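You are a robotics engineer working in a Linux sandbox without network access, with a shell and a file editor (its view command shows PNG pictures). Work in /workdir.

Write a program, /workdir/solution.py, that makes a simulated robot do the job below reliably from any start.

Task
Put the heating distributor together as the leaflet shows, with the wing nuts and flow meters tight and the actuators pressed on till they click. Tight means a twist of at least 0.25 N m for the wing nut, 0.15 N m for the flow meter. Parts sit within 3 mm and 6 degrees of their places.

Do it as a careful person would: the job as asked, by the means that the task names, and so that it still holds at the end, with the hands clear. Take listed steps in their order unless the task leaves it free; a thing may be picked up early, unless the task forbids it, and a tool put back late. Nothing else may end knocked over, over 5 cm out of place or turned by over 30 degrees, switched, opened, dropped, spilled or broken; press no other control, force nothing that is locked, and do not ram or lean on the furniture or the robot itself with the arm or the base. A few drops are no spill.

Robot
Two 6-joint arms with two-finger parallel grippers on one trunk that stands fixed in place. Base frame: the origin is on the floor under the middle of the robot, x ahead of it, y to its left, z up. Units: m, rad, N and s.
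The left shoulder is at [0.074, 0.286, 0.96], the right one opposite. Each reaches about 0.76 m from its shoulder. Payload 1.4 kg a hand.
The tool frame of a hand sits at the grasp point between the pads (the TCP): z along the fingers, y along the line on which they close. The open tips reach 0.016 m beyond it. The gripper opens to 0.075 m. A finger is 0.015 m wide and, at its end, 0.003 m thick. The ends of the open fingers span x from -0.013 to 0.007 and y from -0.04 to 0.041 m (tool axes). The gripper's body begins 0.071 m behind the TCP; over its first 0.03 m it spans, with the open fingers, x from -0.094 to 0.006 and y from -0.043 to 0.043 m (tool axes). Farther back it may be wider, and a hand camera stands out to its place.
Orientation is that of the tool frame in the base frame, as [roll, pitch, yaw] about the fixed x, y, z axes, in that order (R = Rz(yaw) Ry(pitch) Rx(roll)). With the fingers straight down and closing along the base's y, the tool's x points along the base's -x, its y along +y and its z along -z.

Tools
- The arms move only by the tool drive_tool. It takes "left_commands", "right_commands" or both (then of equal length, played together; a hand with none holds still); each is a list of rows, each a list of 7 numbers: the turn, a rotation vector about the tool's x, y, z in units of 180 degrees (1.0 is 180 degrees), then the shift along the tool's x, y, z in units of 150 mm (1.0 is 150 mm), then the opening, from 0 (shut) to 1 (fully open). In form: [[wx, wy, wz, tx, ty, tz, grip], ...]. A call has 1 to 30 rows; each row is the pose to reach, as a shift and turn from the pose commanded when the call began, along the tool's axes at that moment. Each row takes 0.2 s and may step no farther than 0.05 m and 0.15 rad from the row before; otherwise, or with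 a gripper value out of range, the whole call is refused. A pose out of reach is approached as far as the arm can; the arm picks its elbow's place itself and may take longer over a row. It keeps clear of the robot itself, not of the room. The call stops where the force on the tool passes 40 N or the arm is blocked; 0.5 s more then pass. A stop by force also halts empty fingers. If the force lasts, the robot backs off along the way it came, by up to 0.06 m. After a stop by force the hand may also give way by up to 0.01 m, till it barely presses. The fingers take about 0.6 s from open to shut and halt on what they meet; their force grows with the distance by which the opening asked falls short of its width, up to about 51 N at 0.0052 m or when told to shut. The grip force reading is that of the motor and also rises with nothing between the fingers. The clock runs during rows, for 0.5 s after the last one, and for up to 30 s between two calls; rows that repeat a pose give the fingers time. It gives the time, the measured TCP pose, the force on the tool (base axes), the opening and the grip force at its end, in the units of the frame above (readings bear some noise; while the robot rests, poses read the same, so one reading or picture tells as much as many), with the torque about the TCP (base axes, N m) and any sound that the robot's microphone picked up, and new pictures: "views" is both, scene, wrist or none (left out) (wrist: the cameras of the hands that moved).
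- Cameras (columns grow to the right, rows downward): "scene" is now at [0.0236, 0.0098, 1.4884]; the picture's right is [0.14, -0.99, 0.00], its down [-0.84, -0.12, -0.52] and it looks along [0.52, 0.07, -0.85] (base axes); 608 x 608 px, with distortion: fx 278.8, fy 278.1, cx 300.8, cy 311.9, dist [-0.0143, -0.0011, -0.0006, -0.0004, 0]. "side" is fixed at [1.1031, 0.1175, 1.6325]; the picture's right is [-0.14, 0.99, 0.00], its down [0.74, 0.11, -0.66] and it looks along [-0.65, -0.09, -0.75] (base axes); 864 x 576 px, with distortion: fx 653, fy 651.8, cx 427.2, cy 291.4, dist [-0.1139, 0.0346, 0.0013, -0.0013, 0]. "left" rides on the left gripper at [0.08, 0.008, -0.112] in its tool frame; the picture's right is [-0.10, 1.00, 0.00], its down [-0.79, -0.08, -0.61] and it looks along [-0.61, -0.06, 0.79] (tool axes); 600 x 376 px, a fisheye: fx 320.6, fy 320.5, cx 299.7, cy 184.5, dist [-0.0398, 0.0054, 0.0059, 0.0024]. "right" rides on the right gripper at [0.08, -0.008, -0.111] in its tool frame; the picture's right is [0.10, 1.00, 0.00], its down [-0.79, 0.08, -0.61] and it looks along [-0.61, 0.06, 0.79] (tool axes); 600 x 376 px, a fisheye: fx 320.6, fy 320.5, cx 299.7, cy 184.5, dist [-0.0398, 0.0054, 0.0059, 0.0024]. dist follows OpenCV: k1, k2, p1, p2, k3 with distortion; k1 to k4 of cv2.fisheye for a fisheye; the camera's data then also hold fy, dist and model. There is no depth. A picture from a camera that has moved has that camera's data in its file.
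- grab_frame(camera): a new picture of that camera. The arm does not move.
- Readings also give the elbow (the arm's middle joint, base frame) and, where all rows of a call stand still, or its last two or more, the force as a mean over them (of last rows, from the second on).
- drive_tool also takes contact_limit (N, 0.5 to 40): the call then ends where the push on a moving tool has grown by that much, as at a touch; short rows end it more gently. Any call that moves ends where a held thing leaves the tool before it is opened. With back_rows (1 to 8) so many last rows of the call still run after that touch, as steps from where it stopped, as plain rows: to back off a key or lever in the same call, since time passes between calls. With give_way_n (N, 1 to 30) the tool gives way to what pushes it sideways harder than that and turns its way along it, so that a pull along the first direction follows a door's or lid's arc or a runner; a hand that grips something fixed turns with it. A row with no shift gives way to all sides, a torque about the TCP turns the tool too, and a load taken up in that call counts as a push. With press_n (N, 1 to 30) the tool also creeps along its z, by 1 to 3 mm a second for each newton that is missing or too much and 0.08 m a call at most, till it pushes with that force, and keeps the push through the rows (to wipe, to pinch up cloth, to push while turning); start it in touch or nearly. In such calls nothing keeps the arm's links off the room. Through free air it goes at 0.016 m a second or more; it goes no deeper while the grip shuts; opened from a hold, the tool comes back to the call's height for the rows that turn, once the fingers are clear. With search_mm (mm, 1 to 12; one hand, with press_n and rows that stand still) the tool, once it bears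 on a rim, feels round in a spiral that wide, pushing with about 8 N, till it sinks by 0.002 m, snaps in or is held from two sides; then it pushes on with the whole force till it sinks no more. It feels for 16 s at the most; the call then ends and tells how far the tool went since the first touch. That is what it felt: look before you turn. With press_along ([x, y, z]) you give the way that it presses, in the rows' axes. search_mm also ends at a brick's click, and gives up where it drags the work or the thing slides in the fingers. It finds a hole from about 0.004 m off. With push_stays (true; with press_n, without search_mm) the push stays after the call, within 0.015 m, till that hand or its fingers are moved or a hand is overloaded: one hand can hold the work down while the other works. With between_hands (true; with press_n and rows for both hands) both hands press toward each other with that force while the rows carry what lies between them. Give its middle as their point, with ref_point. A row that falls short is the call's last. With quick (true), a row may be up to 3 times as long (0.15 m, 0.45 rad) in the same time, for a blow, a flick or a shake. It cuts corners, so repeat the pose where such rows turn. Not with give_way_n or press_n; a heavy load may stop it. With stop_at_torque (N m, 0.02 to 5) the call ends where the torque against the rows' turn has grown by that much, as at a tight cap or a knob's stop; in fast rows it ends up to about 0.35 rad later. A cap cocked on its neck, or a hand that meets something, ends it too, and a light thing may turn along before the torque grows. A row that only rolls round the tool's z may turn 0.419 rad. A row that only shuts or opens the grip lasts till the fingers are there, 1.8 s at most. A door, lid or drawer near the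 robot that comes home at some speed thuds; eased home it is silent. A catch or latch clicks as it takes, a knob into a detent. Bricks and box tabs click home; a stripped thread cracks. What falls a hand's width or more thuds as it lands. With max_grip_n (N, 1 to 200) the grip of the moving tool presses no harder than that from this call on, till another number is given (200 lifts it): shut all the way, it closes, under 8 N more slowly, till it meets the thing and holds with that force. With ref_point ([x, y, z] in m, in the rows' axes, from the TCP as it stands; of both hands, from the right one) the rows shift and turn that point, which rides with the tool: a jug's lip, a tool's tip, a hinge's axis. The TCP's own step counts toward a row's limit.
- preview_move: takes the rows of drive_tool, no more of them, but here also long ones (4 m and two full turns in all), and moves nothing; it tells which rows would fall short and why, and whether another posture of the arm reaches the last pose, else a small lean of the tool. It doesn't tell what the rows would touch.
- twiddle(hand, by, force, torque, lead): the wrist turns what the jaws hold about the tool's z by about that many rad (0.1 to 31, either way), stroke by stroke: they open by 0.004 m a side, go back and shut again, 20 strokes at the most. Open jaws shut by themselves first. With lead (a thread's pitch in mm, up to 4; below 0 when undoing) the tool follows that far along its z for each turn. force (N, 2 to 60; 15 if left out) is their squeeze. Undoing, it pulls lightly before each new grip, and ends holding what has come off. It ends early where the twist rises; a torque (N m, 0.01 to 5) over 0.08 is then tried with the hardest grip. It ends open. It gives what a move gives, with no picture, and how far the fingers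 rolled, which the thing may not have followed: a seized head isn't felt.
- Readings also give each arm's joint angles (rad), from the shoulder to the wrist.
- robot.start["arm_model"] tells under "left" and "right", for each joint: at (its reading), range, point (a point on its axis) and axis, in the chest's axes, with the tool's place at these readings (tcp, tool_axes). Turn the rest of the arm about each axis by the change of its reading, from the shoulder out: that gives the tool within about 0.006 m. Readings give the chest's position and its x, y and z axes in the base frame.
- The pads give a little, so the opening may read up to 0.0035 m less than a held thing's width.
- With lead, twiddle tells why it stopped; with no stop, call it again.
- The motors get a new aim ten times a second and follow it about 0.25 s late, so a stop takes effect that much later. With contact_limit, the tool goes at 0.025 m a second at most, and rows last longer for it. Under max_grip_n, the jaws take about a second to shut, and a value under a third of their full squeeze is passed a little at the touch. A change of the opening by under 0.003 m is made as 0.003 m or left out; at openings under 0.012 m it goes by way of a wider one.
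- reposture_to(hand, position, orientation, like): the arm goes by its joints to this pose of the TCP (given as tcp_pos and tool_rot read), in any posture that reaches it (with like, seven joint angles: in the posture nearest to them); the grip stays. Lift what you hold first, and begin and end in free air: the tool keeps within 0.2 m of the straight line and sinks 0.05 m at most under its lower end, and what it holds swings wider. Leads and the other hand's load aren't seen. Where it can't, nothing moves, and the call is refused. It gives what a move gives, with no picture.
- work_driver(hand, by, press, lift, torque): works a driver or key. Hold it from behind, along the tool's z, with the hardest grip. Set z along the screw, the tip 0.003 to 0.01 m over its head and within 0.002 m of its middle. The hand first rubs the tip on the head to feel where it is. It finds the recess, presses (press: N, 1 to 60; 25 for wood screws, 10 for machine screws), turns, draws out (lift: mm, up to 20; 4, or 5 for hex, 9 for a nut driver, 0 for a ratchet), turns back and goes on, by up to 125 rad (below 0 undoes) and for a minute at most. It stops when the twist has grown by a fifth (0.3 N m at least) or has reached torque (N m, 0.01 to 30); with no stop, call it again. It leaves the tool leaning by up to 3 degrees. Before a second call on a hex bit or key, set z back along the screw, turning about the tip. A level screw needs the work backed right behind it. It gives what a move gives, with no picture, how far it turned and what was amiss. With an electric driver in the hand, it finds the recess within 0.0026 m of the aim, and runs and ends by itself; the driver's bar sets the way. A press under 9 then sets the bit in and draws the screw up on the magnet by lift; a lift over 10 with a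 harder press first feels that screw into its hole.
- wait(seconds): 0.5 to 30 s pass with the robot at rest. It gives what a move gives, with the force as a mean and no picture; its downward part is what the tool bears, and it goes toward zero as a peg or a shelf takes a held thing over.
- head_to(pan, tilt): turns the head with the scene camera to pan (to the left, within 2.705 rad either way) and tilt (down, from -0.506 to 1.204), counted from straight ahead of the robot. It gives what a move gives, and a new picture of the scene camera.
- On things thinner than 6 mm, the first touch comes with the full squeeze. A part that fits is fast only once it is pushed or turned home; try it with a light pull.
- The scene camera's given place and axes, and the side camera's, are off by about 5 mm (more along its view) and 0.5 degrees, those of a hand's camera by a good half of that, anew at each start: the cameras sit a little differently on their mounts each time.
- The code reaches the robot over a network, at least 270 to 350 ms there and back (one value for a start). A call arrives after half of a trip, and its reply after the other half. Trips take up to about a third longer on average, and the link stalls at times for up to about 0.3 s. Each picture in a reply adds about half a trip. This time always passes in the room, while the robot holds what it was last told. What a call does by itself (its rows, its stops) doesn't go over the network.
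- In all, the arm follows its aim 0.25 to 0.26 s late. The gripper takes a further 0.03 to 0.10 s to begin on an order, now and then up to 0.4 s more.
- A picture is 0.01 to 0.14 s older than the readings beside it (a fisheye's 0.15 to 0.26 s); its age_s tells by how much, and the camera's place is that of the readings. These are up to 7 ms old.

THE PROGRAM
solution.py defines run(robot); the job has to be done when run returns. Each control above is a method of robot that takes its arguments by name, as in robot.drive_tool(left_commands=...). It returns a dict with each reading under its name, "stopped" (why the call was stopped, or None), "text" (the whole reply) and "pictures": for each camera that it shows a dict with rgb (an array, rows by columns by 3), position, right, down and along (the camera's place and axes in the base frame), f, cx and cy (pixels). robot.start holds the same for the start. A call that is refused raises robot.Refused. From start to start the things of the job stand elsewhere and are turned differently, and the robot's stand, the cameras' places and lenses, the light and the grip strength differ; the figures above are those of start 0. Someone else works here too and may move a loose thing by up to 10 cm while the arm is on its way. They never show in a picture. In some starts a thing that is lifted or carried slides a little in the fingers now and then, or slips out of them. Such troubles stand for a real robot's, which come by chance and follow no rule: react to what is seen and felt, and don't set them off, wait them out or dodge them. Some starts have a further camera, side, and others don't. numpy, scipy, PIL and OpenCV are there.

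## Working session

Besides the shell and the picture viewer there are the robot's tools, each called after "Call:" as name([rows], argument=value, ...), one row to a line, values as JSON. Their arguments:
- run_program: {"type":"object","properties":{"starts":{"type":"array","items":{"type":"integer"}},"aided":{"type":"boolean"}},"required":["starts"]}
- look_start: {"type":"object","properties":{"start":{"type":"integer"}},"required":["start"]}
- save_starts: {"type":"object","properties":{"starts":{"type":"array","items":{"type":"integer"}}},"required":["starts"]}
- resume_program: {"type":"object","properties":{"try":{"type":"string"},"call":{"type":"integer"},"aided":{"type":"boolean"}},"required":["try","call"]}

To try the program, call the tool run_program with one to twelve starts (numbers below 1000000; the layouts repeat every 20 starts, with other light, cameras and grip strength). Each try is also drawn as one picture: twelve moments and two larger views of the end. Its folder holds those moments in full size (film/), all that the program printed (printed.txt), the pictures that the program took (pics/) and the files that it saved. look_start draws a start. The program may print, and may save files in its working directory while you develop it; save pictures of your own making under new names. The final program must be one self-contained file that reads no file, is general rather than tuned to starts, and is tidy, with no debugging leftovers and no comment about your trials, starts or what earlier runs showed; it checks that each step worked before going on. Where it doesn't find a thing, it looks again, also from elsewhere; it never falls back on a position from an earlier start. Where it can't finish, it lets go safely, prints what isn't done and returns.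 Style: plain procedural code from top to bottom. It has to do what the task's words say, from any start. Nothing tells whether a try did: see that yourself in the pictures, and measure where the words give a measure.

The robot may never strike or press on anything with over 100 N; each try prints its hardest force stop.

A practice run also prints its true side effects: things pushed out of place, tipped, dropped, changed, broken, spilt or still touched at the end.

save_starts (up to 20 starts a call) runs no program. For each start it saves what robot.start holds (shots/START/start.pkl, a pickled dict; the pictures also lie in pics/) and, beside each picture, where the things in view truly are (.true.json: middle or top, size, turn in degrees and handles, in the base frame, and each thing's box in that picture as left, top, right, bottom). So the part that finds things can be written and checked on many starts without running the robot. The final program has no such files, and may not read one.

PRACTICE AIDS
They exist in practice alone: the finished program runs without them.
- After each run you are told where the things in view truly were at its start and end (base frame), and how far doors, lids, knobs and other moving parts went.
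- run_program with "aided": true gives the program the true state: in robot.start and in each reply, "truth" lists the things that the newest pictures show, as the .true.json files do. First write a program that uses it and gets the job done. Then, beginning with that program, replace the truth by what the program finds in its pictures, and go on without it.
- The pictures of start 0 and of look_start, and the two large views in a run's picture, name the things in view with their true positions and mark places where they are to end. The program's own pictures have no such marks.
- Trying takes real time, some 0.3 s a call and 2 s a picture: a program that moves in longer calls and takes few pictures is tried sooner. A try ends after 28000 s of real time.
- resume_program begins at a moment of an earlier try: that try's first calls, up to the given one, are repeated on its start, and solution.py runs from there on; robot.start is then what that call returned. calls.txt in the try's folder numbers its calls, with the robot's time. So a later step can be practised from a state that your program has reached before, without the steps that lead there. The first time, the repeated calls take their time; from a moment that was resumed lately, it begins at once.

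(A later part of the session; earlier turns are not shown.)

```bash
cd /workdir; wc -l src/*.py
```

```text
    83 src/dev.py
   337 src/p1_base.py
   162 src/p2_shapes.py
   200 src/p3_vision.py
    81 src/p3b_match.py
   213 src/p3c_find.py
   156 src/p4_plan.py
   149 src/p5_calib.py
   231 src/p6_carry.py
   303 src/p7_skills.py
   133 src/p8_screw.py
   180 src/p9_job.py
  2228 total
```

```bash
cd /workdir; cat src/p1_base.py src/p2_shapes.py
```

```text
"""Assemble the heating distributor: bars, straps, wing nuts, flow meters, actuators.

Lengths are in metres unless a name or docstring says mm. A pose is a 4x4 matrix in the base frame.
"""
import functools
import itertools
from types import SimpleNamespace

import cv2
import numpy as np
from scipy import ndimage
from scipy.optimize import least_squares
from scipy.spatial import ConvexHull
from scipy.spatial.transform import Rotation

TABLE = 0.74
HANDS = ('left', 'right')
X, Y, Z = np.eye(3)
S = SimpleNamespace()


class Setback(Exception):
    """A step did not work out; the caller looks again and retries."""


def failure(hand, text):
    """A setback for which the hand's last target is to blame, so that the next plan prefers another."""
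    S.arm[hand].failures += [S.arm[hand].target] * (S.arm[hand].target is not None)
    return Setback(text)


# ---------------------------------------------------------------- geometry

def unit(v):
    return v / (np.linalg.norm(v, axis=-1, keepdims=True) + 1e-12)


def spin(axis, angle):
    """Rotation matrix about the x (0), y (1) or z (2) axis."""
    i, j = (axis + 1) % 3, (axis + 2) % 3
    matrix = np.eye(3)
    matrix[i, i] = matrix[j, j] = np.cos(angle)
    matrix[j, i] = np.sin(angle)
    matrix[i, j] = -matrix[j, i]
    return matrix


def pose(position=(0, 0, 0), rotation=np.eye(3)):
    matrix = np.eye(4)
    matrix[:3, :3], matrix[:3, 3] = rotation, position
    return matrix


def inverse(a):
    return pose(-a[:3, :3].T @ a[:3, 3], a[:3, :3].T)


def apply(a, points):
    return np.asarray(points, float) @ a[:3, :3].T + a[:3, 3]


def to_vector(a):
    return np.r_[a[:3, 3], Rotation.from_matrix(a[:3, :3]).as_rotvec()]


def from_vector(v):
    return pose(v[:3], Rotation.from_rotvec(np.array(v[3:], float)).as_matrix())


def lifted(a, height):
    return pose(Z * height) @ a


def backed(a, distance):
    return a @ pose(-Z * distance)


def turned_about(where, centre, angle):
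    return pose(centre, spin(2, angle)) @ pose(-centre) @ where


def apart(a, b):
    """Distance and angle between two poses."""
    step = to_vector(inverse(a) @ b)
    return np.linalg.norm(step[:3]), np.linalg.norm(step[3:])


def heading(v):
    return np.arctan2(v[1], v[0])


def levelled(where):
    return pose(np.r_[where[:2, 3], TABLE], spin(2, heading(where[:3, 0])))


# ---------------------------------------------------------------- arm kinematics
# Joints: base yaw, shoulder, elbow, wrist pitch, wrist yaw, roll.

BASE = {'left': np.array([0.06, 0.3, 0.96]), 'right': np.array([0.06, -0.3, 0.96])}
SIGN = {'left': np.array([-1, 1, 1, 1, -1, -1]), 'right': np.ones(6)}
LOW = np.array([-2.5, -1.535, 0.33, -1.535, -1.535, -2.059])
HIGH = np.array([2.5, 2.059, 3.054, 1.535, 1.535, 2.059])
AXES = (2, 1, 1, 1, 0, 2)
LINKS = np.array([[0.02, 0, 0], [0, 0, 0.264], [-0.06, 0, 0.245], [0, 0, 0.074], [0, 0, 0], [0.044, 0, 0.1663]])
FRICTION = np.array([[-4.8, -24, -20, -15, -13.7, -12], [3.4, 17, 14, 14, 12.7, 10]]) / 1000
STIFFNESS = np.array([80, 80, 80, 10, 10, 10])
BAR_CENTRE, BAR_WEIGHT = np.array([-0.016, 0, 0]), 7.5
BACKLASH = np.array([0.0029, 0.001, 0.0004, 0.0008, 0.0023, 0.0008])


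def chain(hand, q):
    """The tool pose, and a point on and the direction of each joint axis."""
    rotation, point, points, axes = S.arm[hand].base[:3, :3], apply(S.arm[hand].base, BASE[hand]), [], []
    for axis, angle, link in zip(AXES, q, LINKS):
        points.append(point)
        axes.append(rotation[:, axis])
        rotation = rotation @ spin(axis, angle)
        point = point + rotation @ link
    return pose(point, rotation), np.array(points), np.array(axes)


def forward(hand, q):
    return chain(hand, q)[0]


def as_read(hand, q):
    """The tool pose that the robot itself reckons from its motors' angles."""
    return inverse(S.arm[hand].base) @ forward(hand, q)


def offsets(hand, q):
    """By how much the joints stand off their motors' angles: a constant, and the sag under the arm's weight."""
    moments = np.cumsum(([8.5, 5.3, 1.76] * np.sin(np.cumsum(q[1:4]) - [0, 0.24, 0]))[::-1])[::-1]
    return S.arm[hand].offset + np.r_[0, [0.0007, 0.0003, 0.005] * (moments - [7.7, 5.2, 0]), 0, 0]


def solve_many(hand, tools):
    """Joint angles for an array of tool poses; a pose out of reach gets a straight elbow."""
    tools = inverse(S.arm[hand].base) @ tools
    rotation = tools[..., :3, :3]
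    wrist = tools[..., :3, 3] - rotation @ LINKS[5] - BASE[hand]
    yaw = np.arctan2(wrist[..., 1], wrist[..., 0])
    ahead = np.cos(yaw) * rotation[..., 0, 2] + np.sin(yaw) * rotation[..., 1, 2]
    aside = np.cos(yaw)[..., None] * rotation[..., 1, :] - np.sin(yaw)[..., None] * rotation[..., 0, :]
    pitch = np.arctan2(ahead, rotation[..., 2, 2]) % (2 * np.pi)
    out = np.hypot(wrist[..., 0], wrist[..., 1]) - LINKS[0, 0] - LINKS[3, 2] * np.sin(pitch)
    up = wrist[..., 2] - LINKS[3, 2] * np.cos(pitch)
    upper, fore = LINKS[1, 2], np.hypot(LINKS[2, 0], LINKS[2, 2])
    bend = np.arccos(np.clip((out ** 2 + up ** 2 - upper ** 2 - fore ** 2) / (2 * upper * fore), -1, 1))
    shoulder = np.arctan2(out, up) - np.arctan2(fore * np.sin(bend), upper + fore * np.cos(bend))
    elbow = bend + np.arctan2(-LINKS[2, 0], LINKS[2, 2])
    return np.stack([yaw, shoulder, elbow, pitch - shoulder - elbow, -np.arcsin(np.clip(aside[..., 2], -1, 1)),
                     np.arctan2(aside[..., 0], aside[..., 1])], -1)


def solve_joints(hand, tool, margin=0.0):
    """Joint angles that reach a tool pose and stay `margin` inside their limits, or None."""
    q = solve_many(hand, tool)
    return q if slack(hand, q) >= margin else None


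def slack(hand, q):
    """How far the joints are from their limits, as the motors read them; 0.01 m of spare reach counts as 0.1 rad."""
    read = q - S.arm[hand].offset
    return np.minimum(np.minimum(read - LOW, HIGH - read).min(-1), 0.64 * (read[..., 2] - 0.24) ** 2)


def pointing(azimuth, tilt=0.0, roll=0.0):
    """Tool rotation with the fingers down, tipped towards an azimuth; at no roll the camera trails."""
    return spin(2, azimuth) @ spin(1, -tilt) @ spin(2, roll) @ np.diag([-1.0, 1, -1])


def bearing(hand, point):
    return heading(point - BASE[hand])


def radius(hand, point):
    return np.linalg.norm((point - BASE[hand])[:2])


# ---------------------------------------------------------------- moving the arms
# A joint stops short of its aim by its friction and yields to loads, so the aims run ahead of the path.

def begin(robot):
    S.robot, S.reply, S.things, S.arm, S.balance = robot, robot.start, [], {}, {}
    S.random, S.head, S.blanks, S.snapped = np.random.default_rng(0), np.eye(4), [], False
    for hand in HANDS:
        S.arm[hand] = SimpleNamespace(offset=np.zeros(6), base=np.eye(4), mount=np.eye(4), side=np.zeros(6),
                                      lag=FRICTION.copy(), aim=None, width=0.075, load=None, hold=None, taken=None,
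                                      weight=0.0, target=None, failures=[])
        take_over(hand)


def jacobian(hand, q, point):
    _, points, axes = chain(hand, q)
    return np.hstack([np.cross(axes, point - points), axes]).T


def readings(hand):
    """The motors' angles, refined by the steadier reading of the tool's pose."""
    q = SIGN[hand] * (np.array(S.reply[hand + '_joint angles'])[[0, 1, 3, 4, 5, 6]] - [0, 0, 0, 0, np.pi / 2, 0])
    tool, weight = as_read(hand, q), np.repeat([8.0, 1.5], 3)
    turn = Rotation.from_euler('xyz', S.reply[hand + '_tool_rot']) * Rotation.from_matrix(tool[:3, :3].T)
    miss = weight * np.r_[S.reply[hand + '_tcp_pos'] - tool[:3, 3], turn.as_rotvec()]
    effect = weight[:, None] * jacobian(hand, q, forward(hand, q)[:3, 3])
    return q + np.linalg.solve(effect.T @ effect + 0.2 * np.eye(6), effect.T @ miss)


def joints(hand):
    q = readings(hand)
    return q + offsets(hand, q) - BACKLASH * S.arm[hand].side


def tool_pose(hand):
    return forward(hand, joints(hand))


def opening(hand):
    return S.reply[hand + '_opening']


def take_over(hand):
    """Command the pose that the arm has, so that its aim is known again."""
    S.arm[hand].aim = readings(hand)
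    tool = as_read(hand, S.arm[hand].aim)
    try:
        S.reply = S.robot.reposture_to(hand=hand, position=tool[:3, 3].tolist(), like=list(S.reply[hand + '_joint angles']),
                                       orientation=Rotation.from_matrix(tool[:3, :3]).as_euler('xyz').tolist())
    except S.robot.Refused:
        pass


def drive(hand, aims, width=None, **options):
    """Send motor aims as rows. Returns whether all of them were played."""
    arm = S.arm[hand]
    steps = [] if width is None or abs(width - arm.width) < 0.001 else [arm.aim]
    arm.width = arm.width if width is None else float(np.clip(width, 0, 0.075))
    for before, after in zip([arm.aim] + list(aims), aims):
        distance, angle = apart(forward(hand, before), forward(hand, after))
        count = int(max(distance / 0.04, angle / 0.125, np.abs(after - before).max() / 0.2)) + 1
        steps += list(np.linspace(before, after, count + 1)[1:])
    for first in range(0, len(steps), 30):
        part, start = steps[first:first + 30], inverse(forward(hand, arm.aim))
        rows = [np.r_[to_vector(start @ forward(hand, q))[[3, 4, 5, 0, 1, 2]], arm.width] for q in part]
        rows = np.array(rows) / [np.pi, np.pi, np.pi, 0.15, 0.15, 0.15, 0.075]
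        S.reply = S.robot.drive_tool(**{hand + '_commands': rows.tolist()}, **options)
        arm.aim = part[-1]
        done = not S.reply['stopped'] and 'out of reach' not in S.reply['text']
        S.snapped |= 'snap' in S.reply['text'] or 'click' in S.reply['text']
        slipped = 'left the tool' in (S.reply['stopped'] or '')
        if not done:
            take_over(hand)
        if arm.load and not arm.width and (slipped or opening(hand) < 0.003):
            lost, arm.load, arm.weight = arm.load, None, 0
            lost.pose, lost.seen = fallen(lost.kind, tool_pose(hand) @ arm.hold), 1.0
            raise Setback('the %s slipped from the fingers' % lost.kind)
        if not done:
            return False
    return True


def aim_for(hand, q, lead, push=0.0):
    """The aim that brings the joints to `q` from the side `lead`, bearing the load and pushing down (per joint, in N)."""
    arm, tool = S.arm[hand], forward(hand, q)
    aim = q - offsets(hand, q) + arm.lag.mean(0) + lead * (arm.lag[1] - arm.lag[0]) / 2
    aim += BACKLASH * np.where(lead == 0, arm.side, lead) - push * jacobian(hand, q, tool[:3, 3])[2] / STIFFNESS
    if arm.weight:
        aim += arm.weight * jacobian(hand, q, apply(tool @ arm.hold, BAR_CENTRE))[2] / STIFFNESS
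    return np.clip(aim, LOW + 0.01, HIGH - 0.01)


def follow(hand, path, width=None, free=True, push=0.0, pushing=False):
    """Move through joint positions, one row each. A free move teaches how far the joints lag.

    A push builds up over the first rows, unless the hand is pushing already.
    """
    arm = S.arm[hand]
    before = readings(hand)
    start = last = joints(hand)
    lead, side, aims = np.zeros(6), arm.side, []
    for q in path:
        moving = np.abs(q - last) > 0.0011
        lead, last = np.where(moving, np.sign(q - last), lead), np.where(moving, q, last)
        aims += [] if aims or pushing else [aim_for(hand, start, 0.7 * lead)]
        aims.append(aim_for(hand, q, lead, push * (1 if pushing else min(1, len(aims) / min(len(path), 4)))))
    done = drive(hand, aims + aims[-1:], width)
    moved = readings(hand) - before
    arm.side = np.where(np.abs(np.array(path) - start).max(0) > 0.03, lead, np.clip(side + moved / BACKLASH, -1, 1))
    if free and done:
        miss = np.clip(path[-1] - joints(hand), -0.02, 0.02)
        arm.lag = np.clip(arm.lag + 0.4 * miss * [lead < 0, lead > 0], FRICTION - 0.02, FRICTION + 0.02)
    return done


def straight(hand, start, goal, stride=0.01):
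    """Joint positions along a straight line of the tool, or None."""
    distance, angle = apart(start, goal)
    count = int(max(distance / stride, angle / (6 * stride))) + 1
    step = to_vector(inverse(start) @ goal)
    path = [solve_joints(hand, start @ from_vector(step * k / count)) for k in range(1, count + 1)]
    return None if any(q is None for q in path) else path


def shift(hand, goal, stride=0.01, **options):
    path = straight(hand, tool_pose(hand), goal, stride)
    if path is None:
        raise failure(hand, 'the %s arm cannot go straight to its goal' % hand)
    return follow(hand, path, **options)


def settle(hand, goal, point, way, within, slop=(0.004, 0.03)):
    """Bring a point of the tool frame onto the line along `way` through its goal.

    The last millimetres are left to the wrist, which sticks least. `slop` is the error along the line and the
    angle that may remain.
    """
    across = np.eye(3) - np.outer(way, way)
    for attempt in range(7):
        q = joints(hand)
        tool = forward(hand, q)
        miss = apply(goal, point) - apply(tool, point)
        rough = abs(miss @ way) > slop[0] or apart(tool, goal)[1] > slop[1] or np.linalg.norm(across @ miss) > 0.005
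        if rough and attempt < 3:
            shift(hand, goal, 0.005)
        elif np.linalg.norm(across @ miss) > within:
            effect = across @ jacobian(hand, q, apply(tool, point))[:3, 3:5]
            q[3:5] += np.linalg.solve(effect.T @ effect + 1e-4 * np.eye(2), effect.T @ miss)
            follow(hand, [q])
        else:
            break


def set_jaws(hand, width, force=200):
    """Open or shut the fingers, with the joints slack."""
    drive(hand, [aim_for(hand, joints(hand), np.zeros(6))] * 2, width, max_grip_n=force)


# ---------------------------------------------------------------- shapes, as sets of convex solids (given in mm)

WOOD, STEEL, BRASS, RED, BLUE, WHITE, GREY, BEECH, GLASS, HAND = range(10)
ALONG_X = spin(1, np.pi / 2)


def solid(corners, stuff, pitch=3.0):
    """A convex solid, with samples (point, direction, both face normals) every `pitch` mm of its edges."""
    corners = np.array(corners, float) / 1000
    hull, samples = ConvexHull(corners), []
    for i, (triangle, neighbours) in enumerate(zip(hull.simplices, hull.neighbors)):
        for k, j in enumerate(neighbours):
            a, b = corners[np.delete(triangle, k)]
            normals, length = hull.equations[[i, j], :3], np.linalg.norm(b - a)
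            if pitch and j > i and normals[0] @ normals[1] < 0.99999 and length > 0.0008:
                count = max(1, round(1000 * length / pitch))
                samples += [np.r_[a + (b - a) * (n + 0.5) / count, (b - a) / length, normals.ravel()]
                            for n in range(count)]
    distinct = np.unique(hull.equations.round(5) + 0.0, axis=0, return_index=True)[1]
    return SimpleNamespace(planes=hull.equations[distinct], edges=np.reshape(samples, (-1, 12)),
                           triangles=corners[hull.simplices], stuff=stuff)


def box(xs, ys, zs, stuff, pitch=3.0):
    return solid(list(itertools.product(xs, ys, zs)), stuff, pitch)


def rod(rings, stuff, at=(0, 0, 0), turn=np.eye(3), sides=20, pitch=2.0):
    """A body of revolution through rings of (radius, height)."""
    grow = 1 if sides < 10 else 2 / (1 + np.cos(np.pi / sides))
    corners = [spin(2, 2 * np.pi * k / sides) @ (grow * r, 0, z) for r, z in rings for k in range(sides)]
    return solid(apply(pose(at, turn), corners), stuff, pitch)


def shape(solids):
    triangles = np.vstack([s.triangles for s in solids])
    low, high = triangles.min((0, 1)), triangles.max((0, 1))
    return SimpleNamespace(planes=np.vstack([s.planes for s in solids]), triangles=triangles,
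                           first=np.cumsum([0] + [len(s.planes) for s in solids[:-1]]),
                           stuff=np.array([s.stuff for s in solids]), edges=np.vstack([s.edges for s in solids]),
                           edge_stuff=np.repeat([s.stuff for s in solids], [len(s.edges) for s in solids]),
                           low=low, high=high, corners=np.array(list(itertools.product(*zip(low, high)))))


def skin(form, pitch):
    """Points about `pitch` apart all over a shape."""
    points = [form.triangles.reshape(-1, 3)]
    for corners in form.triangles:
        n = int(np.linalg.norm(corners - corners[[1, 2, 0]], axis=1).max() / pitch) + 1
        points.append(np.array([(i, j, n - i - j) for i in range(n + 1) for j in range(n + 1 - i)]) / n @ corners)
    points = np.vstack(points)
    return points[np.unique((points / pitch).round(), axis=0, return_index=True)[1]]


def stand_shape():
    """Origin on the table under the middle; FLOW lies at +y and the valve ends go to -x."""
    solids = [box((-135, 135), (-98, 98), (0, 18), WOOD),
              box((-88.1, 88.1), (18.9, 91.1), (18, 18.3), RED), box((-88.1, 88.1), (-91.1, -18.9), (18, 18.3), BLUE)]
    for side in (-1, 1):
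        across = (side * 95, side * 115)
        solids += [box(across, (-75, 75), (18, 50), STEEL, 6), box(across, (-93, 93), (18, 21), STEEL, 0),
                   rod([(3.9, 50), (3.9, 105), (3, 106)], STEEL, (side * 105, 0, 0), sides=12, pitch=3)]
        solids += [box(across, (y - 2, y + 2), (50, 70), STEEL, 0) for y in (-75, -35, 35, 75)]
    return shape(solids)


def bar_shape(colour):
    """Origin in the middle of the tube, bosses up, valve end at -x."""
    section = [(y * a, z * b) for y, z in ((16.9, 12), (15.5, 15.5), (12, 16.9)) for a in (-1, 1) for b in (-1, 1)]
    solids = [solid([(x, y, z) for x in (-119, 119) for y, z in section], STEEL, 6),
              rod([(21, 119), (21, 130)], BRASS, turn=ALONG_X, sides=8), box((130, 138), (-7.3, 7.3), (-7.3, 7.3), BRASS),
              rod([(21, -130), (21, -119)], BRASS, turn=ALONG_X, sides=8),
              rod([(13.9, -168), (13.9, -130)], STEEL, turn=ALONG_X, sides=14, pitch=4),
              box((-172, -127.3), (-5.3, 5.3), (23.8, 33.8), colour)]
    solids += [box((-90, 90), (side * 16.9, side * 17.1), (-5.2, 5.2), colour, 5) for side in (-1, 1)]
    for x in (-50, 0, 50):
        r = 13 if colour == RED else 13.9
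        solids += [rod([(10, -41), (10, -16.9)], BRASS, (x, 0, 0), sides=10, pitch=4),
                   rod([(r, 16.9), (r, 27.3), (r - 0.7, 28)], BRASS, (x, 0, 0))]
    return shape(solids)


def strap_shape():
    """Origin on the table under the hole, length along y."""
    hole = [(4.9 * np.cos(a), 4.9 * np.sin(a)) for a in np.linspace(0, 2 * np.pi, 13)]
    rim = [(11, 0), (11, 6), (11, 77), (0, 77), (-11, 77), (-11, 6), (-11, 0)]
    rim += [(-x, -y) for x, y in rim[1:]]
    plate = [solid([(x, y, z) for x, y in hole[k:k + 2] + rim[k:k + 2] for z in (12, 15)], STEEL) for k in range(12)]
    return shape(plate + [box((-11, 11), (side * 74, side * 77), (0, 12), STEEL) for side in (-1, 1)])


def nut_shape():
    """Like the other small parts: origin in the middle of the underside, axis along z. Wings along x."""
    outline = [(7, 2.3), (17.3, 7.8), (20.7, 16.5), (17.7, 21.2), (12, 20.2), (6, 9.5)]
    wings = [solid([(side * x, y, z) for x, z in outline for y in (-2.1, 2.1)], STEEL, 1.2) for side in (-1, 1)]
    return shape([rod([(8.2, 0), (8.2, 9.2)], STEEL, pitch=1.5)] + wings)


def meter_shape():
    return shape([rod([(5.9, 0), (6.8, 1), (6.8, 11)], BRASS, sides=14), rod([(11.6, 11), (11.6, 16)], BRASS, sides=12),
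                  rod([(11.5, 16), (13, 17.5), (13, 32.5), (11.5, 34)], RED),
                  rod([(7.2, 34), (7.2, 62), (5.2, 64)], GLASS, sides=14)])


def actuator_shape():
    return shape([rod([(18, 0), (18, 14.7)], GREY, sides=24),
                  rod([(18, 14.7), (20, 17.2), (20, 45.6), (16.4, 50)], WHITE, sides=24),
                  rod([(7.4, 50), (7.4, 52.5)], BLUE, sides=14)])


@functools.lru_cache(None)
def finger_shape(width):
    """Both fingers in the tool frame at an opening in mm."""
    tip = [(5.9, 0, 16), (5.9, 3, 16), (-7.5, 0, 14.5), (-7.5, 2, 14.5)]
    knee = [(7, 0, -11), (-25.9, 0, -11), (6.1, 7.6, -11), (-25.9, 4, -11)]
    root = [(7, 4, -50), (7.1, 22.5, -50), (-54, 0, -50), (-54, 20, -50)]
    return shape([solid([(x, side * (width / 2 + y), z) for x, y, z in corners], HAND, pitch)
                  for side in (-1, 1) for corners, pitch in ((tip + knee, 1.5), (knee + root, 3))])


@functools.lru_cache(None)
def palm_shape(width):
    """Finger carriers, body and camera in the tool frame."""
    reach = max(43, width / 2 + 30)
    return shape([box((-95, 8), (-reach, reach), (-71, -52), HAND, 0), box((-94, 8), (-44, 44), (-101, -71), HAND, 0)])


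CAMERA = shape([solid([(x, y, z) for x, z in ((69.7, -120), (90.3, -104), (85.6, -140.5), (106, -124.6)) for y in (-21, 21)],
                      HAND, 0), box((-15, 72), (-15, 15), (-134, -114), HAND, 0)])
SHAPES = {'stand': stand_shape(), 'red bar': bar_shape(RED), 'blue bar': bar_shape(BLUE), 'strap': strap_shape(),
          'nut': nut_shape(), 'meter': meter_shape(), 'actuator': actuator_shape(),
          'holder': shape([box((-92, 92), (-28, 28), (0, 22), BEECH)]),
          'rest': shape([box((-115, 115), (-72, 72), (0, 8), BEECH)]
                        + [box((side * 95, side * 115), (-72, 72), (0, 37), BEECH) for side in (-1, 1)]),
          'leaflet': shape([solid([(x, y, z) for x in (-215, 215) for y, z in ((0, 0), (175, 255), (195, 255), (195, 0))], WHITE, 10)])}
TRUNK = shape([box((-80, 145), (-445, 445), (815, 875), HAND, 0), box((-70, 70), (-70, 70), (0, 1500), HAND, 0)])


class Thing:
    """Something on the table. `seen`: from how far a hand last saw it. `place`: its pose on its base, once there."""
    place, seen, turned, done = None, 1.0, 0.0, False


def add_thing(kind, where):
    thing = Thing()
    thing.kind, thing.pose, thing.shape, thing.evicted = kind, where, SHAPES[kind], []
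    S.things.append(thing)
    return thing


def things_of(*kinds):
    return [thing for thing in S.things if thing.kind in kinds]


def centre_of(form, where):
    return apply(where, (form.low + form.high) / 2)


def middle(thing):
    return centre_of(thing.shape, thing.pose)
```

```bash
cd /workdir; cat src/p4_plan.py src/p6_carry.py
```

```text
# ---------------------------------------------------------------- keeping clear

PARKED = {hand: np.array([yaw, -0.3, 1.9, 1.1, 0, 0]) for hand, yaw in zip(HANDS, (1.3, -1.3))}


def hand_points(width):
    """Points on the hand at an opening, and the room that each needs."""
    return hand_points_mm(3 * int(np.ceil(width / 0.003 - 0.01)))


@functools.lru_cache(None)
def hand_points_mm(width):
    fingers = skin(finger_shape(width), 0.005)
    tips = [(x, side * (width / 2000 + y), z) for side in (-1, 1) for x, y, z in ((.006, .003, .016), (-.0075, .002, .0145))]
    fingers = np.vstack([fingers, tips])
    body = np.vstack([skin(palm_shape(width), 0.016), skin(CAMERA, 0.016)])
    wrist = np.linspace(-LINKS[5], (-0.044, 0, -0.125), 3)
    return np.vstack([fingers, body, wrist]), np.r_[0.001 + 0.05 * (0.016 - fingers[:, 2]), [0.007] * len(body), [0.045] * 3]


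@functools.lru_cache(None)
def hand_corners(width):
    """The outermost points of the hand and of the room that it needs."""
    points, room = hand_points(width)
    points = (points[:, None] + room[:, None, None] * unit(np.array(list(itertools.product((-1, 0, 1), repeat=3))))).reshape(-1, 3)
    return points[ConvexHull(points).vertices]


@functools.lru_cache(None)
def load_points(kind):
    return skin(SHAPES[kind], 0.012 if 'bar' in kind else 0.006)


def arm_points(hand, q, width):
    tool, points, _ = chain(hand, q)
    near, room = hand_points(width)
    links = [np.linspace(points[2], points[3], 8), np.linspace(points[3], points[4], 3)]
    return np.vstack([apply(tool, near)] + links), np.r_[room, np.full(11, 0.045)]


def spare(form, points, room, enough=0.03):
    """The least spare room between a shape and points in its frame."""
    outside = np.maximum(form.low - points, points - form.high).max(1)
    near = outside - room < enough
    if not near.any():
        return enough
    beyond = np.maximum.reduceat(points[near] @ form.planes[:, :3].T + form.planes[:, 3], form.first, axis=1).min(1)
    return min(enough, (np.maximum(beyond, outside[near]) - room[near]).min())


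def gap(points, room, left_out=(), enough=0.03, floor=TABLE):
    """The least spare room between points and the table, the trunk and the things."""
    room = np.broadcast_to(room, len(points))
    least = min((points[:, 2] - room).min() - floor, spare(TRUNK, points, room + 0.012, enough))
    least = min(least, (np.maximum(on_map(S.clutter, points), points[:, 2] - TABLE - 0.04) - room).min())
    low, high = points.min(0) - room.max() - enough, points.max(0) + room.max() + enough
    for thing in S.things:
        corners = apply(thing.pose, thing.shape.corners)
        if (corners.max(0) > low).all() and (corners.min(0) < high).all() and thing not in left_out:
            least = spare(thing.shape, (points - thing.pose[:3, 3]) @ thing.pose[:3, :3], room, least)
    return least


def lies_free(thing, where):
    """Whether a thing can be laid down at a pose."""
    points = apply(where, load_points(thing.kind))
    feet = points[points[:, 2] < TABLE + 0.012]
    return on_map(S.table, feet).min() > 0.005 and gap(points + Z * np.clip(TABLE + 0.013 - points[:, 2:], 0, 1), 0.012, [thing]) > 0


def free_spots(thing, shunned=None):
    """Places on the table within easy reach, each with a cost for being near the edge or anything else."""
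    spots = np.array(list(itertools.product(np.arange(0.22, 0.66, 0.03), np.arange(-0.5, 0.7, 0.04), [TABLE])))
    spots = spots[(on_map(S.table, spots) > 0.025) & (spots[:, 1] > things_of('stand')[0].pose[1, 3] - 0.48)]
    found = []
    for spot in spots:
        if min(radius(hand, spot) for hand in HANDS) < 0.58 and (shunned is None or np.linalg.norm((shunned - spot)[:, :2], axis=1).min() > 0.08):
            room = min(gap(spot + np.outer([0.01, 0.03], Z), 0, [thing], 0.06, 0), on_map(S.bare, spot) + 0.02)
            if room > 0.028:
                found.append((spot, 3 * max(0, 1 - on_map(S.table, spot) / 0.07) + 3 * (1 - room / 0.06)))
    return found


def arm_gap(hand, q, width, left_out=()):
    return gap(*arm_points(hand, q, width), left_out)


def travel_gap(hand, q):
    """Spare room round the arm and its load."""
    arm = S.arm[hand]
    if arm.load is None:
        return arm_gap(hand, q, max(arm.width, opening(hand)))
    points, room = arm_points(hand, q, opening(hand))
    carried = apply(forward(hand, q) @ arm.hold, load_points(arm.load.kind))
    return gap(np.vstack([points, carried]), np.r_[room, np.full(len(carried), 0.002)], [arm.load])


def sweep(hand, start, goal, stride):
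    """Evenly spaced joint positions after `start` up to `goal`, with the tool about `stride` apart."""
    count = int(max(np.abs(goal - start) * [0.5, 0.4, 0.35, 0.3, 0.25, 0.25]) / stride) + 1
    return list(np.linspace(start, goal, count + 1)[1:])


def route(hand, goal, margin=0.02):
    """Corners of a way to a joint position that keeps `margin` clear, or as clear as its ends are."""
    start = joints(hand)
    ends = [(forward(hand, q)[:3, 3], travel_gap(hand, q) - 0.002) for q in (start, goal)]

    def passable(a, b):
        for q in sweep(hand, a, b, 0.015):
            point = forward(hand, q)[:3, 3]
            if travel_gap(hand, q) < min([margin] + [spare + 8 * margin * np.linalg.norm(point - end) for end, spare in ends]):
                return False
        return True

    def ways_out(q):
        tool = forward(hand, q)
        outs = [solve_joints(hand, lifted(backed(tool, back), up), 0.05)
                for back, up in ((0, 0.04), (0.05, 0), (0, 0.09), (0.06, 0.06), (0, 0.15), (0.1, 0.1))]
        outs += [q + [0, -0.4, 0.3, 0, 0, 0], q + [0, -0.7, 0.5, 0, 0, 0]]
        return [q] + [out for out in outs if out is not None and slack(hand, out) > 0.05 and passable(q, out)]

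    if passable(start, goal):
        return [start, goal]
    pairs = sorted(itertools.product(ways_out(start), ways_out(goal)),
                   key=lambda pair: np.abs(np.diff([start, *pair, goal], axis=0)).max(1).sum())
    for a, b in pairs:
        if passable(a, b):
            return [start, a, b, goal]
    for a, b in pairs[::-1] * 3:
        between = (a + b) / 2 + S.random.normal(0, 0.3, 6) + [0, -0.3, 0, 0, 0, 0]
        if slack(hand, between) > 0.05 and passable(a, between) and passable(between, b):
            return [start, a, between, b, goal]
    if margin > 0.005:
        return route(hand, goal, margin / 2)
    raise failure(hand, 'no clear way for the %s arm' % hand)


def travel(hand, goal, margin=0.02, width=None):
    """Go to a joint position, round whatever is in the way."""
    arm = S.arm[hand]
    if goal is not PARKED[hand]:
        park(HANDS[hand == 'left'])
    arm.target = forward(hand, goal)
    corners = route(hand, goal, margin)
    stride = 0.035 if arm.load is None else 0.022
    path = [q for a, b in zip(corners, corners[1:]) if b is not a for q in sweep(hand, a, b, stride)]
    if not follow(hand, path[:-1] + sweep(hand, ([corners[0]] + path)[-2], goal, stride / 2.5), width):
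        raise failure(hand, 'the %s arm was stopped on its way' % hand)


def park(hand):
    if np.abs(joints(hand) - PARKED[hand]).max() > 0.2:
        travel(hand, PARKED[hand], 0.028)




# ---------------------------------------------------------------- planning grasps

TIPS = np.array([[0.0059, 0, 0.016], [-0.0075, 0, 0.0145]])
# For each small part, lying and standing: how far up its axis it is held, how deep the fingertips go, and its width.
HOLDS = {'nut': ((0.0145, 0.0075, 0.041), (0.0055, 0.004, 0.016)), 'meter': ((0.026, 0.009, 0.026), (0.025, 0.007, 0.026)),
         'actuator': ((0.033, 0.01, 0.04), (0.033, 0.012, 0.04))}
# Points by which a part may be pinched just to move it, the best first.
PINCHES = {'nut': [0.011 * Z], 'meter': [0.03 * Z, 0.05 * Z, 0.006 * Z], 'actuator': [0.026 * Z, 0.04 * Z, 0.009 * Z],
           'strap': [0.012 * Z + y * Y for y in (0, 0.035, -0.035, 0.065, -0.065)]}
AZIMUTHS = np.arange(12) * np.pi / 6


def tip_pose(point, rotation):
    """Tool pose with the fingertips' lowest corner at a point."""
    return pose(point - rotation @ min(TIPS, key=lambda tip: (rotation @ tip)[2]), rotation)


def pad_pose(contact, rotation, depth):
    """Tool pose with a point well inside the pads, and the fingertips `depth` below it."""
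    down = -rotation[2]
    spots = [np.array([x, 0, ((TIPS @ down).max() - depth - x * down[0]) / down[2]]) for x in np.arange(0.003, -0.009, -0.001)]
    spot = max(spots, key=lambda p: min(0.006, 0.0062 - p[0], 0.0153 + 0.11 * p[0] - p[2], 0.81 * p[0] - 0.585 * p[2] + 0.0146))
    return pose(contact - rotation @ spot, rotation)


def new_grasp(tool, width, cost, rough=False, fits=True):
    """A way to hold a thing: the tool in its frame, and its width. `fits`: whether it will do for fitting the thing."""
    return SimpleNamespace(tool=tool, width=width, cost=cost, rough=rough, fits=fits and not rough,
                           corners=apply(tool, hand_corners(round(width + 0.011, 3))))


@functools.lru_cache(None)
def grasps(kind, posture):
    """The grasps that suit a kind in a posture."""
    frame, found = postures(kind)[posture], []
    for tilt, turn in itertools.product(np.radians(np.arange(-55, 61, 5)), (0, np.pi)):
        if kind in BARS:
            found.append(new_grasp(tip_pose(np.array([-0.012, 0, -0.01]), pointing(turn, tilt)), 0.034, abs(tilt)))
            for skew in (0, 0.25, -0.25, 0.5, -0.5):
                point = Z * 0.0185 + 0.003 * np.sign(tilt + 0.1) * spin(2, turn + np.pi / 2 + skew)[:, 0]
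                tool = tip_pose(point, pointing(turn + np.pi / 2 + skew, tilt))
                found.append(new_grasp(tool, 0.027, 4 + 2 * abs(tilt) + 8 * abs(skew)))
        elif kind == 'strap':
            for along, lean in itertools.product((-0.045, 0, 0.045), (0, 0.15, -0.15, 0.3, -0.3, 0.45, -0.45)):
                rotation = pointing(turn + np.pi / 2, tilt)
                tool = tip_pose(np.array([0, along + 0.008 * rotation[1, 2], -0.0095 + 0.007 * abs(lean)]), rotation)
                cost = 0.5 * abs(tilt) + 30 * abs(along) + 8 * abs(lean) + 40 * lean ** 2
                found.append(new_grasp(pose(0.0135 * Z, spin(1, lean)) @ tool, 0.022, cost))
        else:
            along, depth, width = HOLDS[kind][posture == 1]
            contact = frame[:, 2] * along
            depth = min(depth, contact[2] - (SHAPES[kind].triangles @ frame[2]).min() - 0.0005)
            tool = pose(rotation=frame.T) @ pad_pose(contact, pointing(turn, tilt), depth)
            found.append(new_grasp(tool, width, 0, fits=kind != 'nut' or posture == 1))
    return [grasp for grasp in found if clears(kind, grasp)]


def clears(kind, grasp):
    """Whether the open hand keeps clear of the very thing that it is about to take."""
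    points, room = hand_points(grasp.width + 0.011)
    return spare(SHAPES[kind], apply(grasp.tool, points), room) > -0.0015


def span(kind, relative):
    """The least and greatest y of what a thing at a pose in the tool frame has between the fingers."""
    points = apply(relative, load_points(kind))
    between = points[(points[:, 0] < 0.01) & (points[:, 0] > 0.7 * points[:, 2] - 0.023) & (points[:, 2] < 0.02), 1]
    return between.min(initial=0), between.max(initial=0)


def pinches(hand, thing, where):
    """Rough grasps of a thing as it lies, askew or by one end: good enough to bring it within easier reach."""
    options = []
    axis = heading(where[:3, 1 if thing.kind == 'strap' else 2])
    for point, skew, tilt, lean in itertools.product(PINCHES[thing.kind], np.arange(24) * np.pi / 12,
                                                     np.radians(np.arange(-40, 61, 5)), (0, 0.25, -0.25)):
        rotation = spin(2, axis + skew) @ spin(0, lean) @ pointing(0, tilt)
        cost = 4 + 3 * abs(np.sin(2 * skew)) + 2 * abs(np.sin(skew)) + 8 * abs(lean) + 80 * np.linalg.norm(point - PINCHES[thing.kind][0])
        options.append((cost, pose(apply(where, point) - rotation @ (-0.001, 0, 0.009), rotation)))
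    found = []
    for k in np.argsort([cost for cost, _ in options] + reach_cost(hand, np.array([tool for _, tool in options]), 0.04)):
        cost, tool = options[k]
        if len(found) == 12 or not np.isfinite(reach_cost(hand, tool, 0.04)):
            break
        low, high = span(thing.kind, inverse(tool) @ where)
        grasp = new_grasp(inverse(where) @ tool @ pose(Y * (low + high) / 2), high - low, cost, rough=True)
        if grasp.width < 0.066 and clears(thing.kind, grasp) and room_for(hand, grasp, thing, where, grasp.width + 0.011) >= 0:
            found.append(grasp)
    return found


def reach_cost(hand, tools, least=0.08):
    """The cost of having a hand at tool poses and just above them: high near the joints' limits and where it failed."""
    margin = np.minimum(slack(hand, solve_many(hand, tools)), slack(hand, solve_many(hand, lifted(tools, 0.035))))
    cost = np.where(margin > least, np.maximum(0, 0.4 - margin) / 0.3, np.inf)
    for tool in S.arm[hand].failures:
        close = np.linalg.norm(tools[..., :3, 3] - tool[:3, 3], axis=-1) < 0.07
        cost = cost + 3 * (close & ((tools[..., :3, :3] * tool[:3, :3]).sum((-1, -2)) > 2.96))
    return cost


def room_for(hand, grasp, thing, where, width):
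    """Spare room for the arm that takes or leaves a thing at a pose."""
    tool, least = where @ grasp.tool, 1.0
    for stage in (tool, backed(tool, 0.02), backed(tool, 0.04), lifted(tool, 0.018), lifted(tool, 0.035)):
        q = solve_many(hand, stage)
        points, room = arm_points(hand, q, min(width, 0.075))
        if slack(hand, q) < 0.03 or (points[:, 2] - room).min() < TABLE - 0.002:
            return -1.0
        least = min(least, gap(points, room, [thing], 0.008, 0))
        if least < 0:
            break
    return least


def stopovers(thing, goal, shunned):
    """Poses in which a thing may be left for a new grasp.

    Each comes with its cost, its pose once it is let go, and a key that is the same for all that end up alike.
    """
    kind, posture, stops = thing.kind, posture_of(thing.kind, thing.pose), []
    lying = posture if kind == 'nut' and posture != 1 else 0
    for number, (spot, cost) in enumerate(free_spots(thing, shunned)):
        cost += np.linalg.norm(spot - middle(thing)) + np.linalg.norm(spot - goal)
        for azimuth in AZIMUTHS:
            flat = laid(kind, spot, azimuth, lying)
            stops.append((flat, cost + (kind == 'nut'), flat, (number, azimuth, 0)))
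            for pitch in {'nut': (0, 0.25, 0.5), 'meter': (0,), 'actuator': (0,)}.get(kind, ()):
                tipped = set_on(thing.shape, spin(2, azimuth) @ spin(0, pitch), spot, TABLE)
                stops.append((tipped, cost + 2 * pitch + (kind == 'meter'), laid(kind, spot, azimuth, 1),
                              (number, azimuth * (kind == 'nut'), 1)))
    return stops


def plan_carry(thing, goals, shunned=None):
    """The first step of the cheapest way to bring a thing to one of the goals, laying it down between grasps.

    Without goals, any place on the table will do that is far from the shunned points.
    """
    kind, where = thing.kind, settled(thing.kind, thing.pose)
    posture = posture_of(kind, where)
    turns = AZIMUTHS if kind in SMALL[1:] and posture else [0, 0.25, -0.25] if kind == 'strap' else [0]
    starts = [turned_about(where, centre_of(thing.shape, where), turn) for turn in turns]
    families = {posture, 1, 0 if kind != 'nut' or posture == 1 else 1} if kind in SMALL else {0}
    ways = [(hand, grasp) for hand in HANDS for family in families for grasp in grasps(kind, family)]
    plan = cheapest_way(thing, starts, goals, [], ways) if goals else None
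    if plan is None or plan.cost > 9.5:
        stops = stopovers(thing, (goals + [where])[0][:3, 3], shunned)
        plan = cheapest_way(thing, starts, goals, stops, ways)
        if (plan is None or plan.cost > 24) and kind in PINCHES:
            ways += [(hand, grasp) for hand in HANDS for grasp in pinches(hand, thing, where)]
            plan = cheapest_way(thing, starts, goals, stops, ways)
    return plan


def way_costs(thing, poses, ends, hand, grasp):
    """What it costs to take or leave a thing with a grasp in each of the poses, obstacles aside."""
    cost, tools = np.full(len(poses), np.inf), poses @ grasp.tool
    usable = (poses[:, 2, :3] @ grasp.corners.T).min(1) + poses[:, 2, 3] > TABLE - 0.002
    usable[ends] &= grasp.fits
    if grasp.rough:
        usable &= poses[:, 2, :3] @ poses[0, 2, :3] > 0.99
        usable[1:ends.stop] = False
    cost[usable] = 2 + grasp.cost / 2 + reach_cost(hand, tools[usable], 0.04 if grasp.rough else 0.08)
    tilt, glance = np.arccos(np.clip(-tools[ends, 2, :3] @ np.array([Z, (-0.61, 0, 0.79)]).T, -1, 1)).T
    cost[ends] += 20 * np.maximum(0, tilt - 0.9) + 6 * np.maximum(0, glance - 1.0)
    return cost


def cheapest_steps(cost, first, toll, group, restful, last, count):
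    """The cheapest chain of up to `count` carries as (way, pose) pairs, the first pair first, and its cost.

    `cost` is by way and pose; `first`, `toll` and `last` are what it costs to begin at, stop at and end at each pose.
    A thing left at a pose may be taken up again at the restful poses of the same group.
    """
    total, origin, steps, poses = first, np.arange(len(first)), [], np.arange(len(first))
    for _ in range(count):
        source = (total + cost).argmin(1)
        taken = total[source] + cost[range(len(cost)), source]
        live = np.append(np.nonzero(np.isfinite(taken))[0], 0)
        way = live[(taken[live, None] + cost[live]).argmin(0)]
        total = taken[way] + cost[way, poses] + toll
        steps.append((total + last, source, way, origin))
        order, best = np.argsort(-total), np.zeros(group.max() + 1, int)
        best[group[order]] = order
        origin = best[group]
        total = np.where(restful, total[origin], np.inf).astype(np.float32)
    number = int(np.argmin([step[0].min() for step in steps]))
    at, used = steps[number][0].argmin(), []
    for _, source, way, origin in steps[number::-1]:
        used = [(way[at], source[way[at]]), (way[at], at)] + used
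        at = origin[source[way[at]]]
    return used, steps[number][0].min()


def cheapest_way(thing, starts, goals, stops, ways):
    """Search over ways to hold a thing and poses to leave it in; room is checked where the best chain so far needs it."""
    poses, ends = np.array(starts + goals + [stop[0] for stop in stops]), slice(len(starts), len(starts) + len(goals))
    keys, opening_at, free = {}, {}, {}
    group = np.array([keys.setdefault(key, len(keys)) for key in list(range(ends.stop)) + [stop[3] for stop in stops]])
    toll = np.r_[np.zeros(ends.stop), [stop[1] for stop in stops]]
    restful = np.array([False] * ends.stop + [np.abs(stop[0] - stop[2]).max() < 1e-6 for stop in stops])
    first, last = np.full((2, len(poses)), np.inf, np.float32)
    first[:ends.start] = [6 * apart(starts[0], start)[1] * (thing.kind == 'strap') for start in starts]
    last[ends if goals else slice(ends.stop, None)] = 0
    cost = np.array([way_costs(thing, poses, ends, *way) for way in ways], np.float32)
    for _ in range(400):
        used, total = cheapest_steps(cost, first, toll, group, restful, last, 4 if goals and stops else 1)
        if not np.isfinite(total):
            break
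        if all(pair in opening_at for pair in used):
            (k, start), (_, end) = used[:2]
            return SimpleNamespace(hand=ways[k][0], grasp=ways[k][1], turn=inverse(starts[0]) @ starts[start], goal=poses[end],
                                   width=opening_at[k, start], rest=stops[end - ends.stop][2] if end >= ends.stop else None,
                                   steps=len(used) // 2, cost=total)
        for at in {at for _, at in used if at >= ends.stop} - set(free):
            free[at] = lies_free(thing, poses[at])
            cost[:, at] += 0 if free[at] else np.inf
        for k, at in {(k, at) for way, at in used for k in range(max(0, way - 4), min(len(ways), way + 5))} - set(opening_at):
            (hand, grasp), room = ways[k], -1
            held = grasp.width + (0.008 * first[at] if at < ends.start else 0)
            for extra, penalty in ((0.008, 0),) if ends.start <= at < ends.stop else ((0.018, 0), (0.011, 2)):
                if room < 0.002 and np.isfinite(cost[k, at]):
                    room, opening_at[k, at] = room_for(hand, grasp, thing, poses[at], held + extra), min(0.075, held + extra)
                    added = np.inf if room < 0 else penalty + 5 * (1 - room / 0.008) ** 2
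            if (k, at) in opening_at:
                cost[k, at] += added
                cost[k, ends.stop:] += 0.05 * min(added, 1) * (at >= ends.stop)
    return None
```

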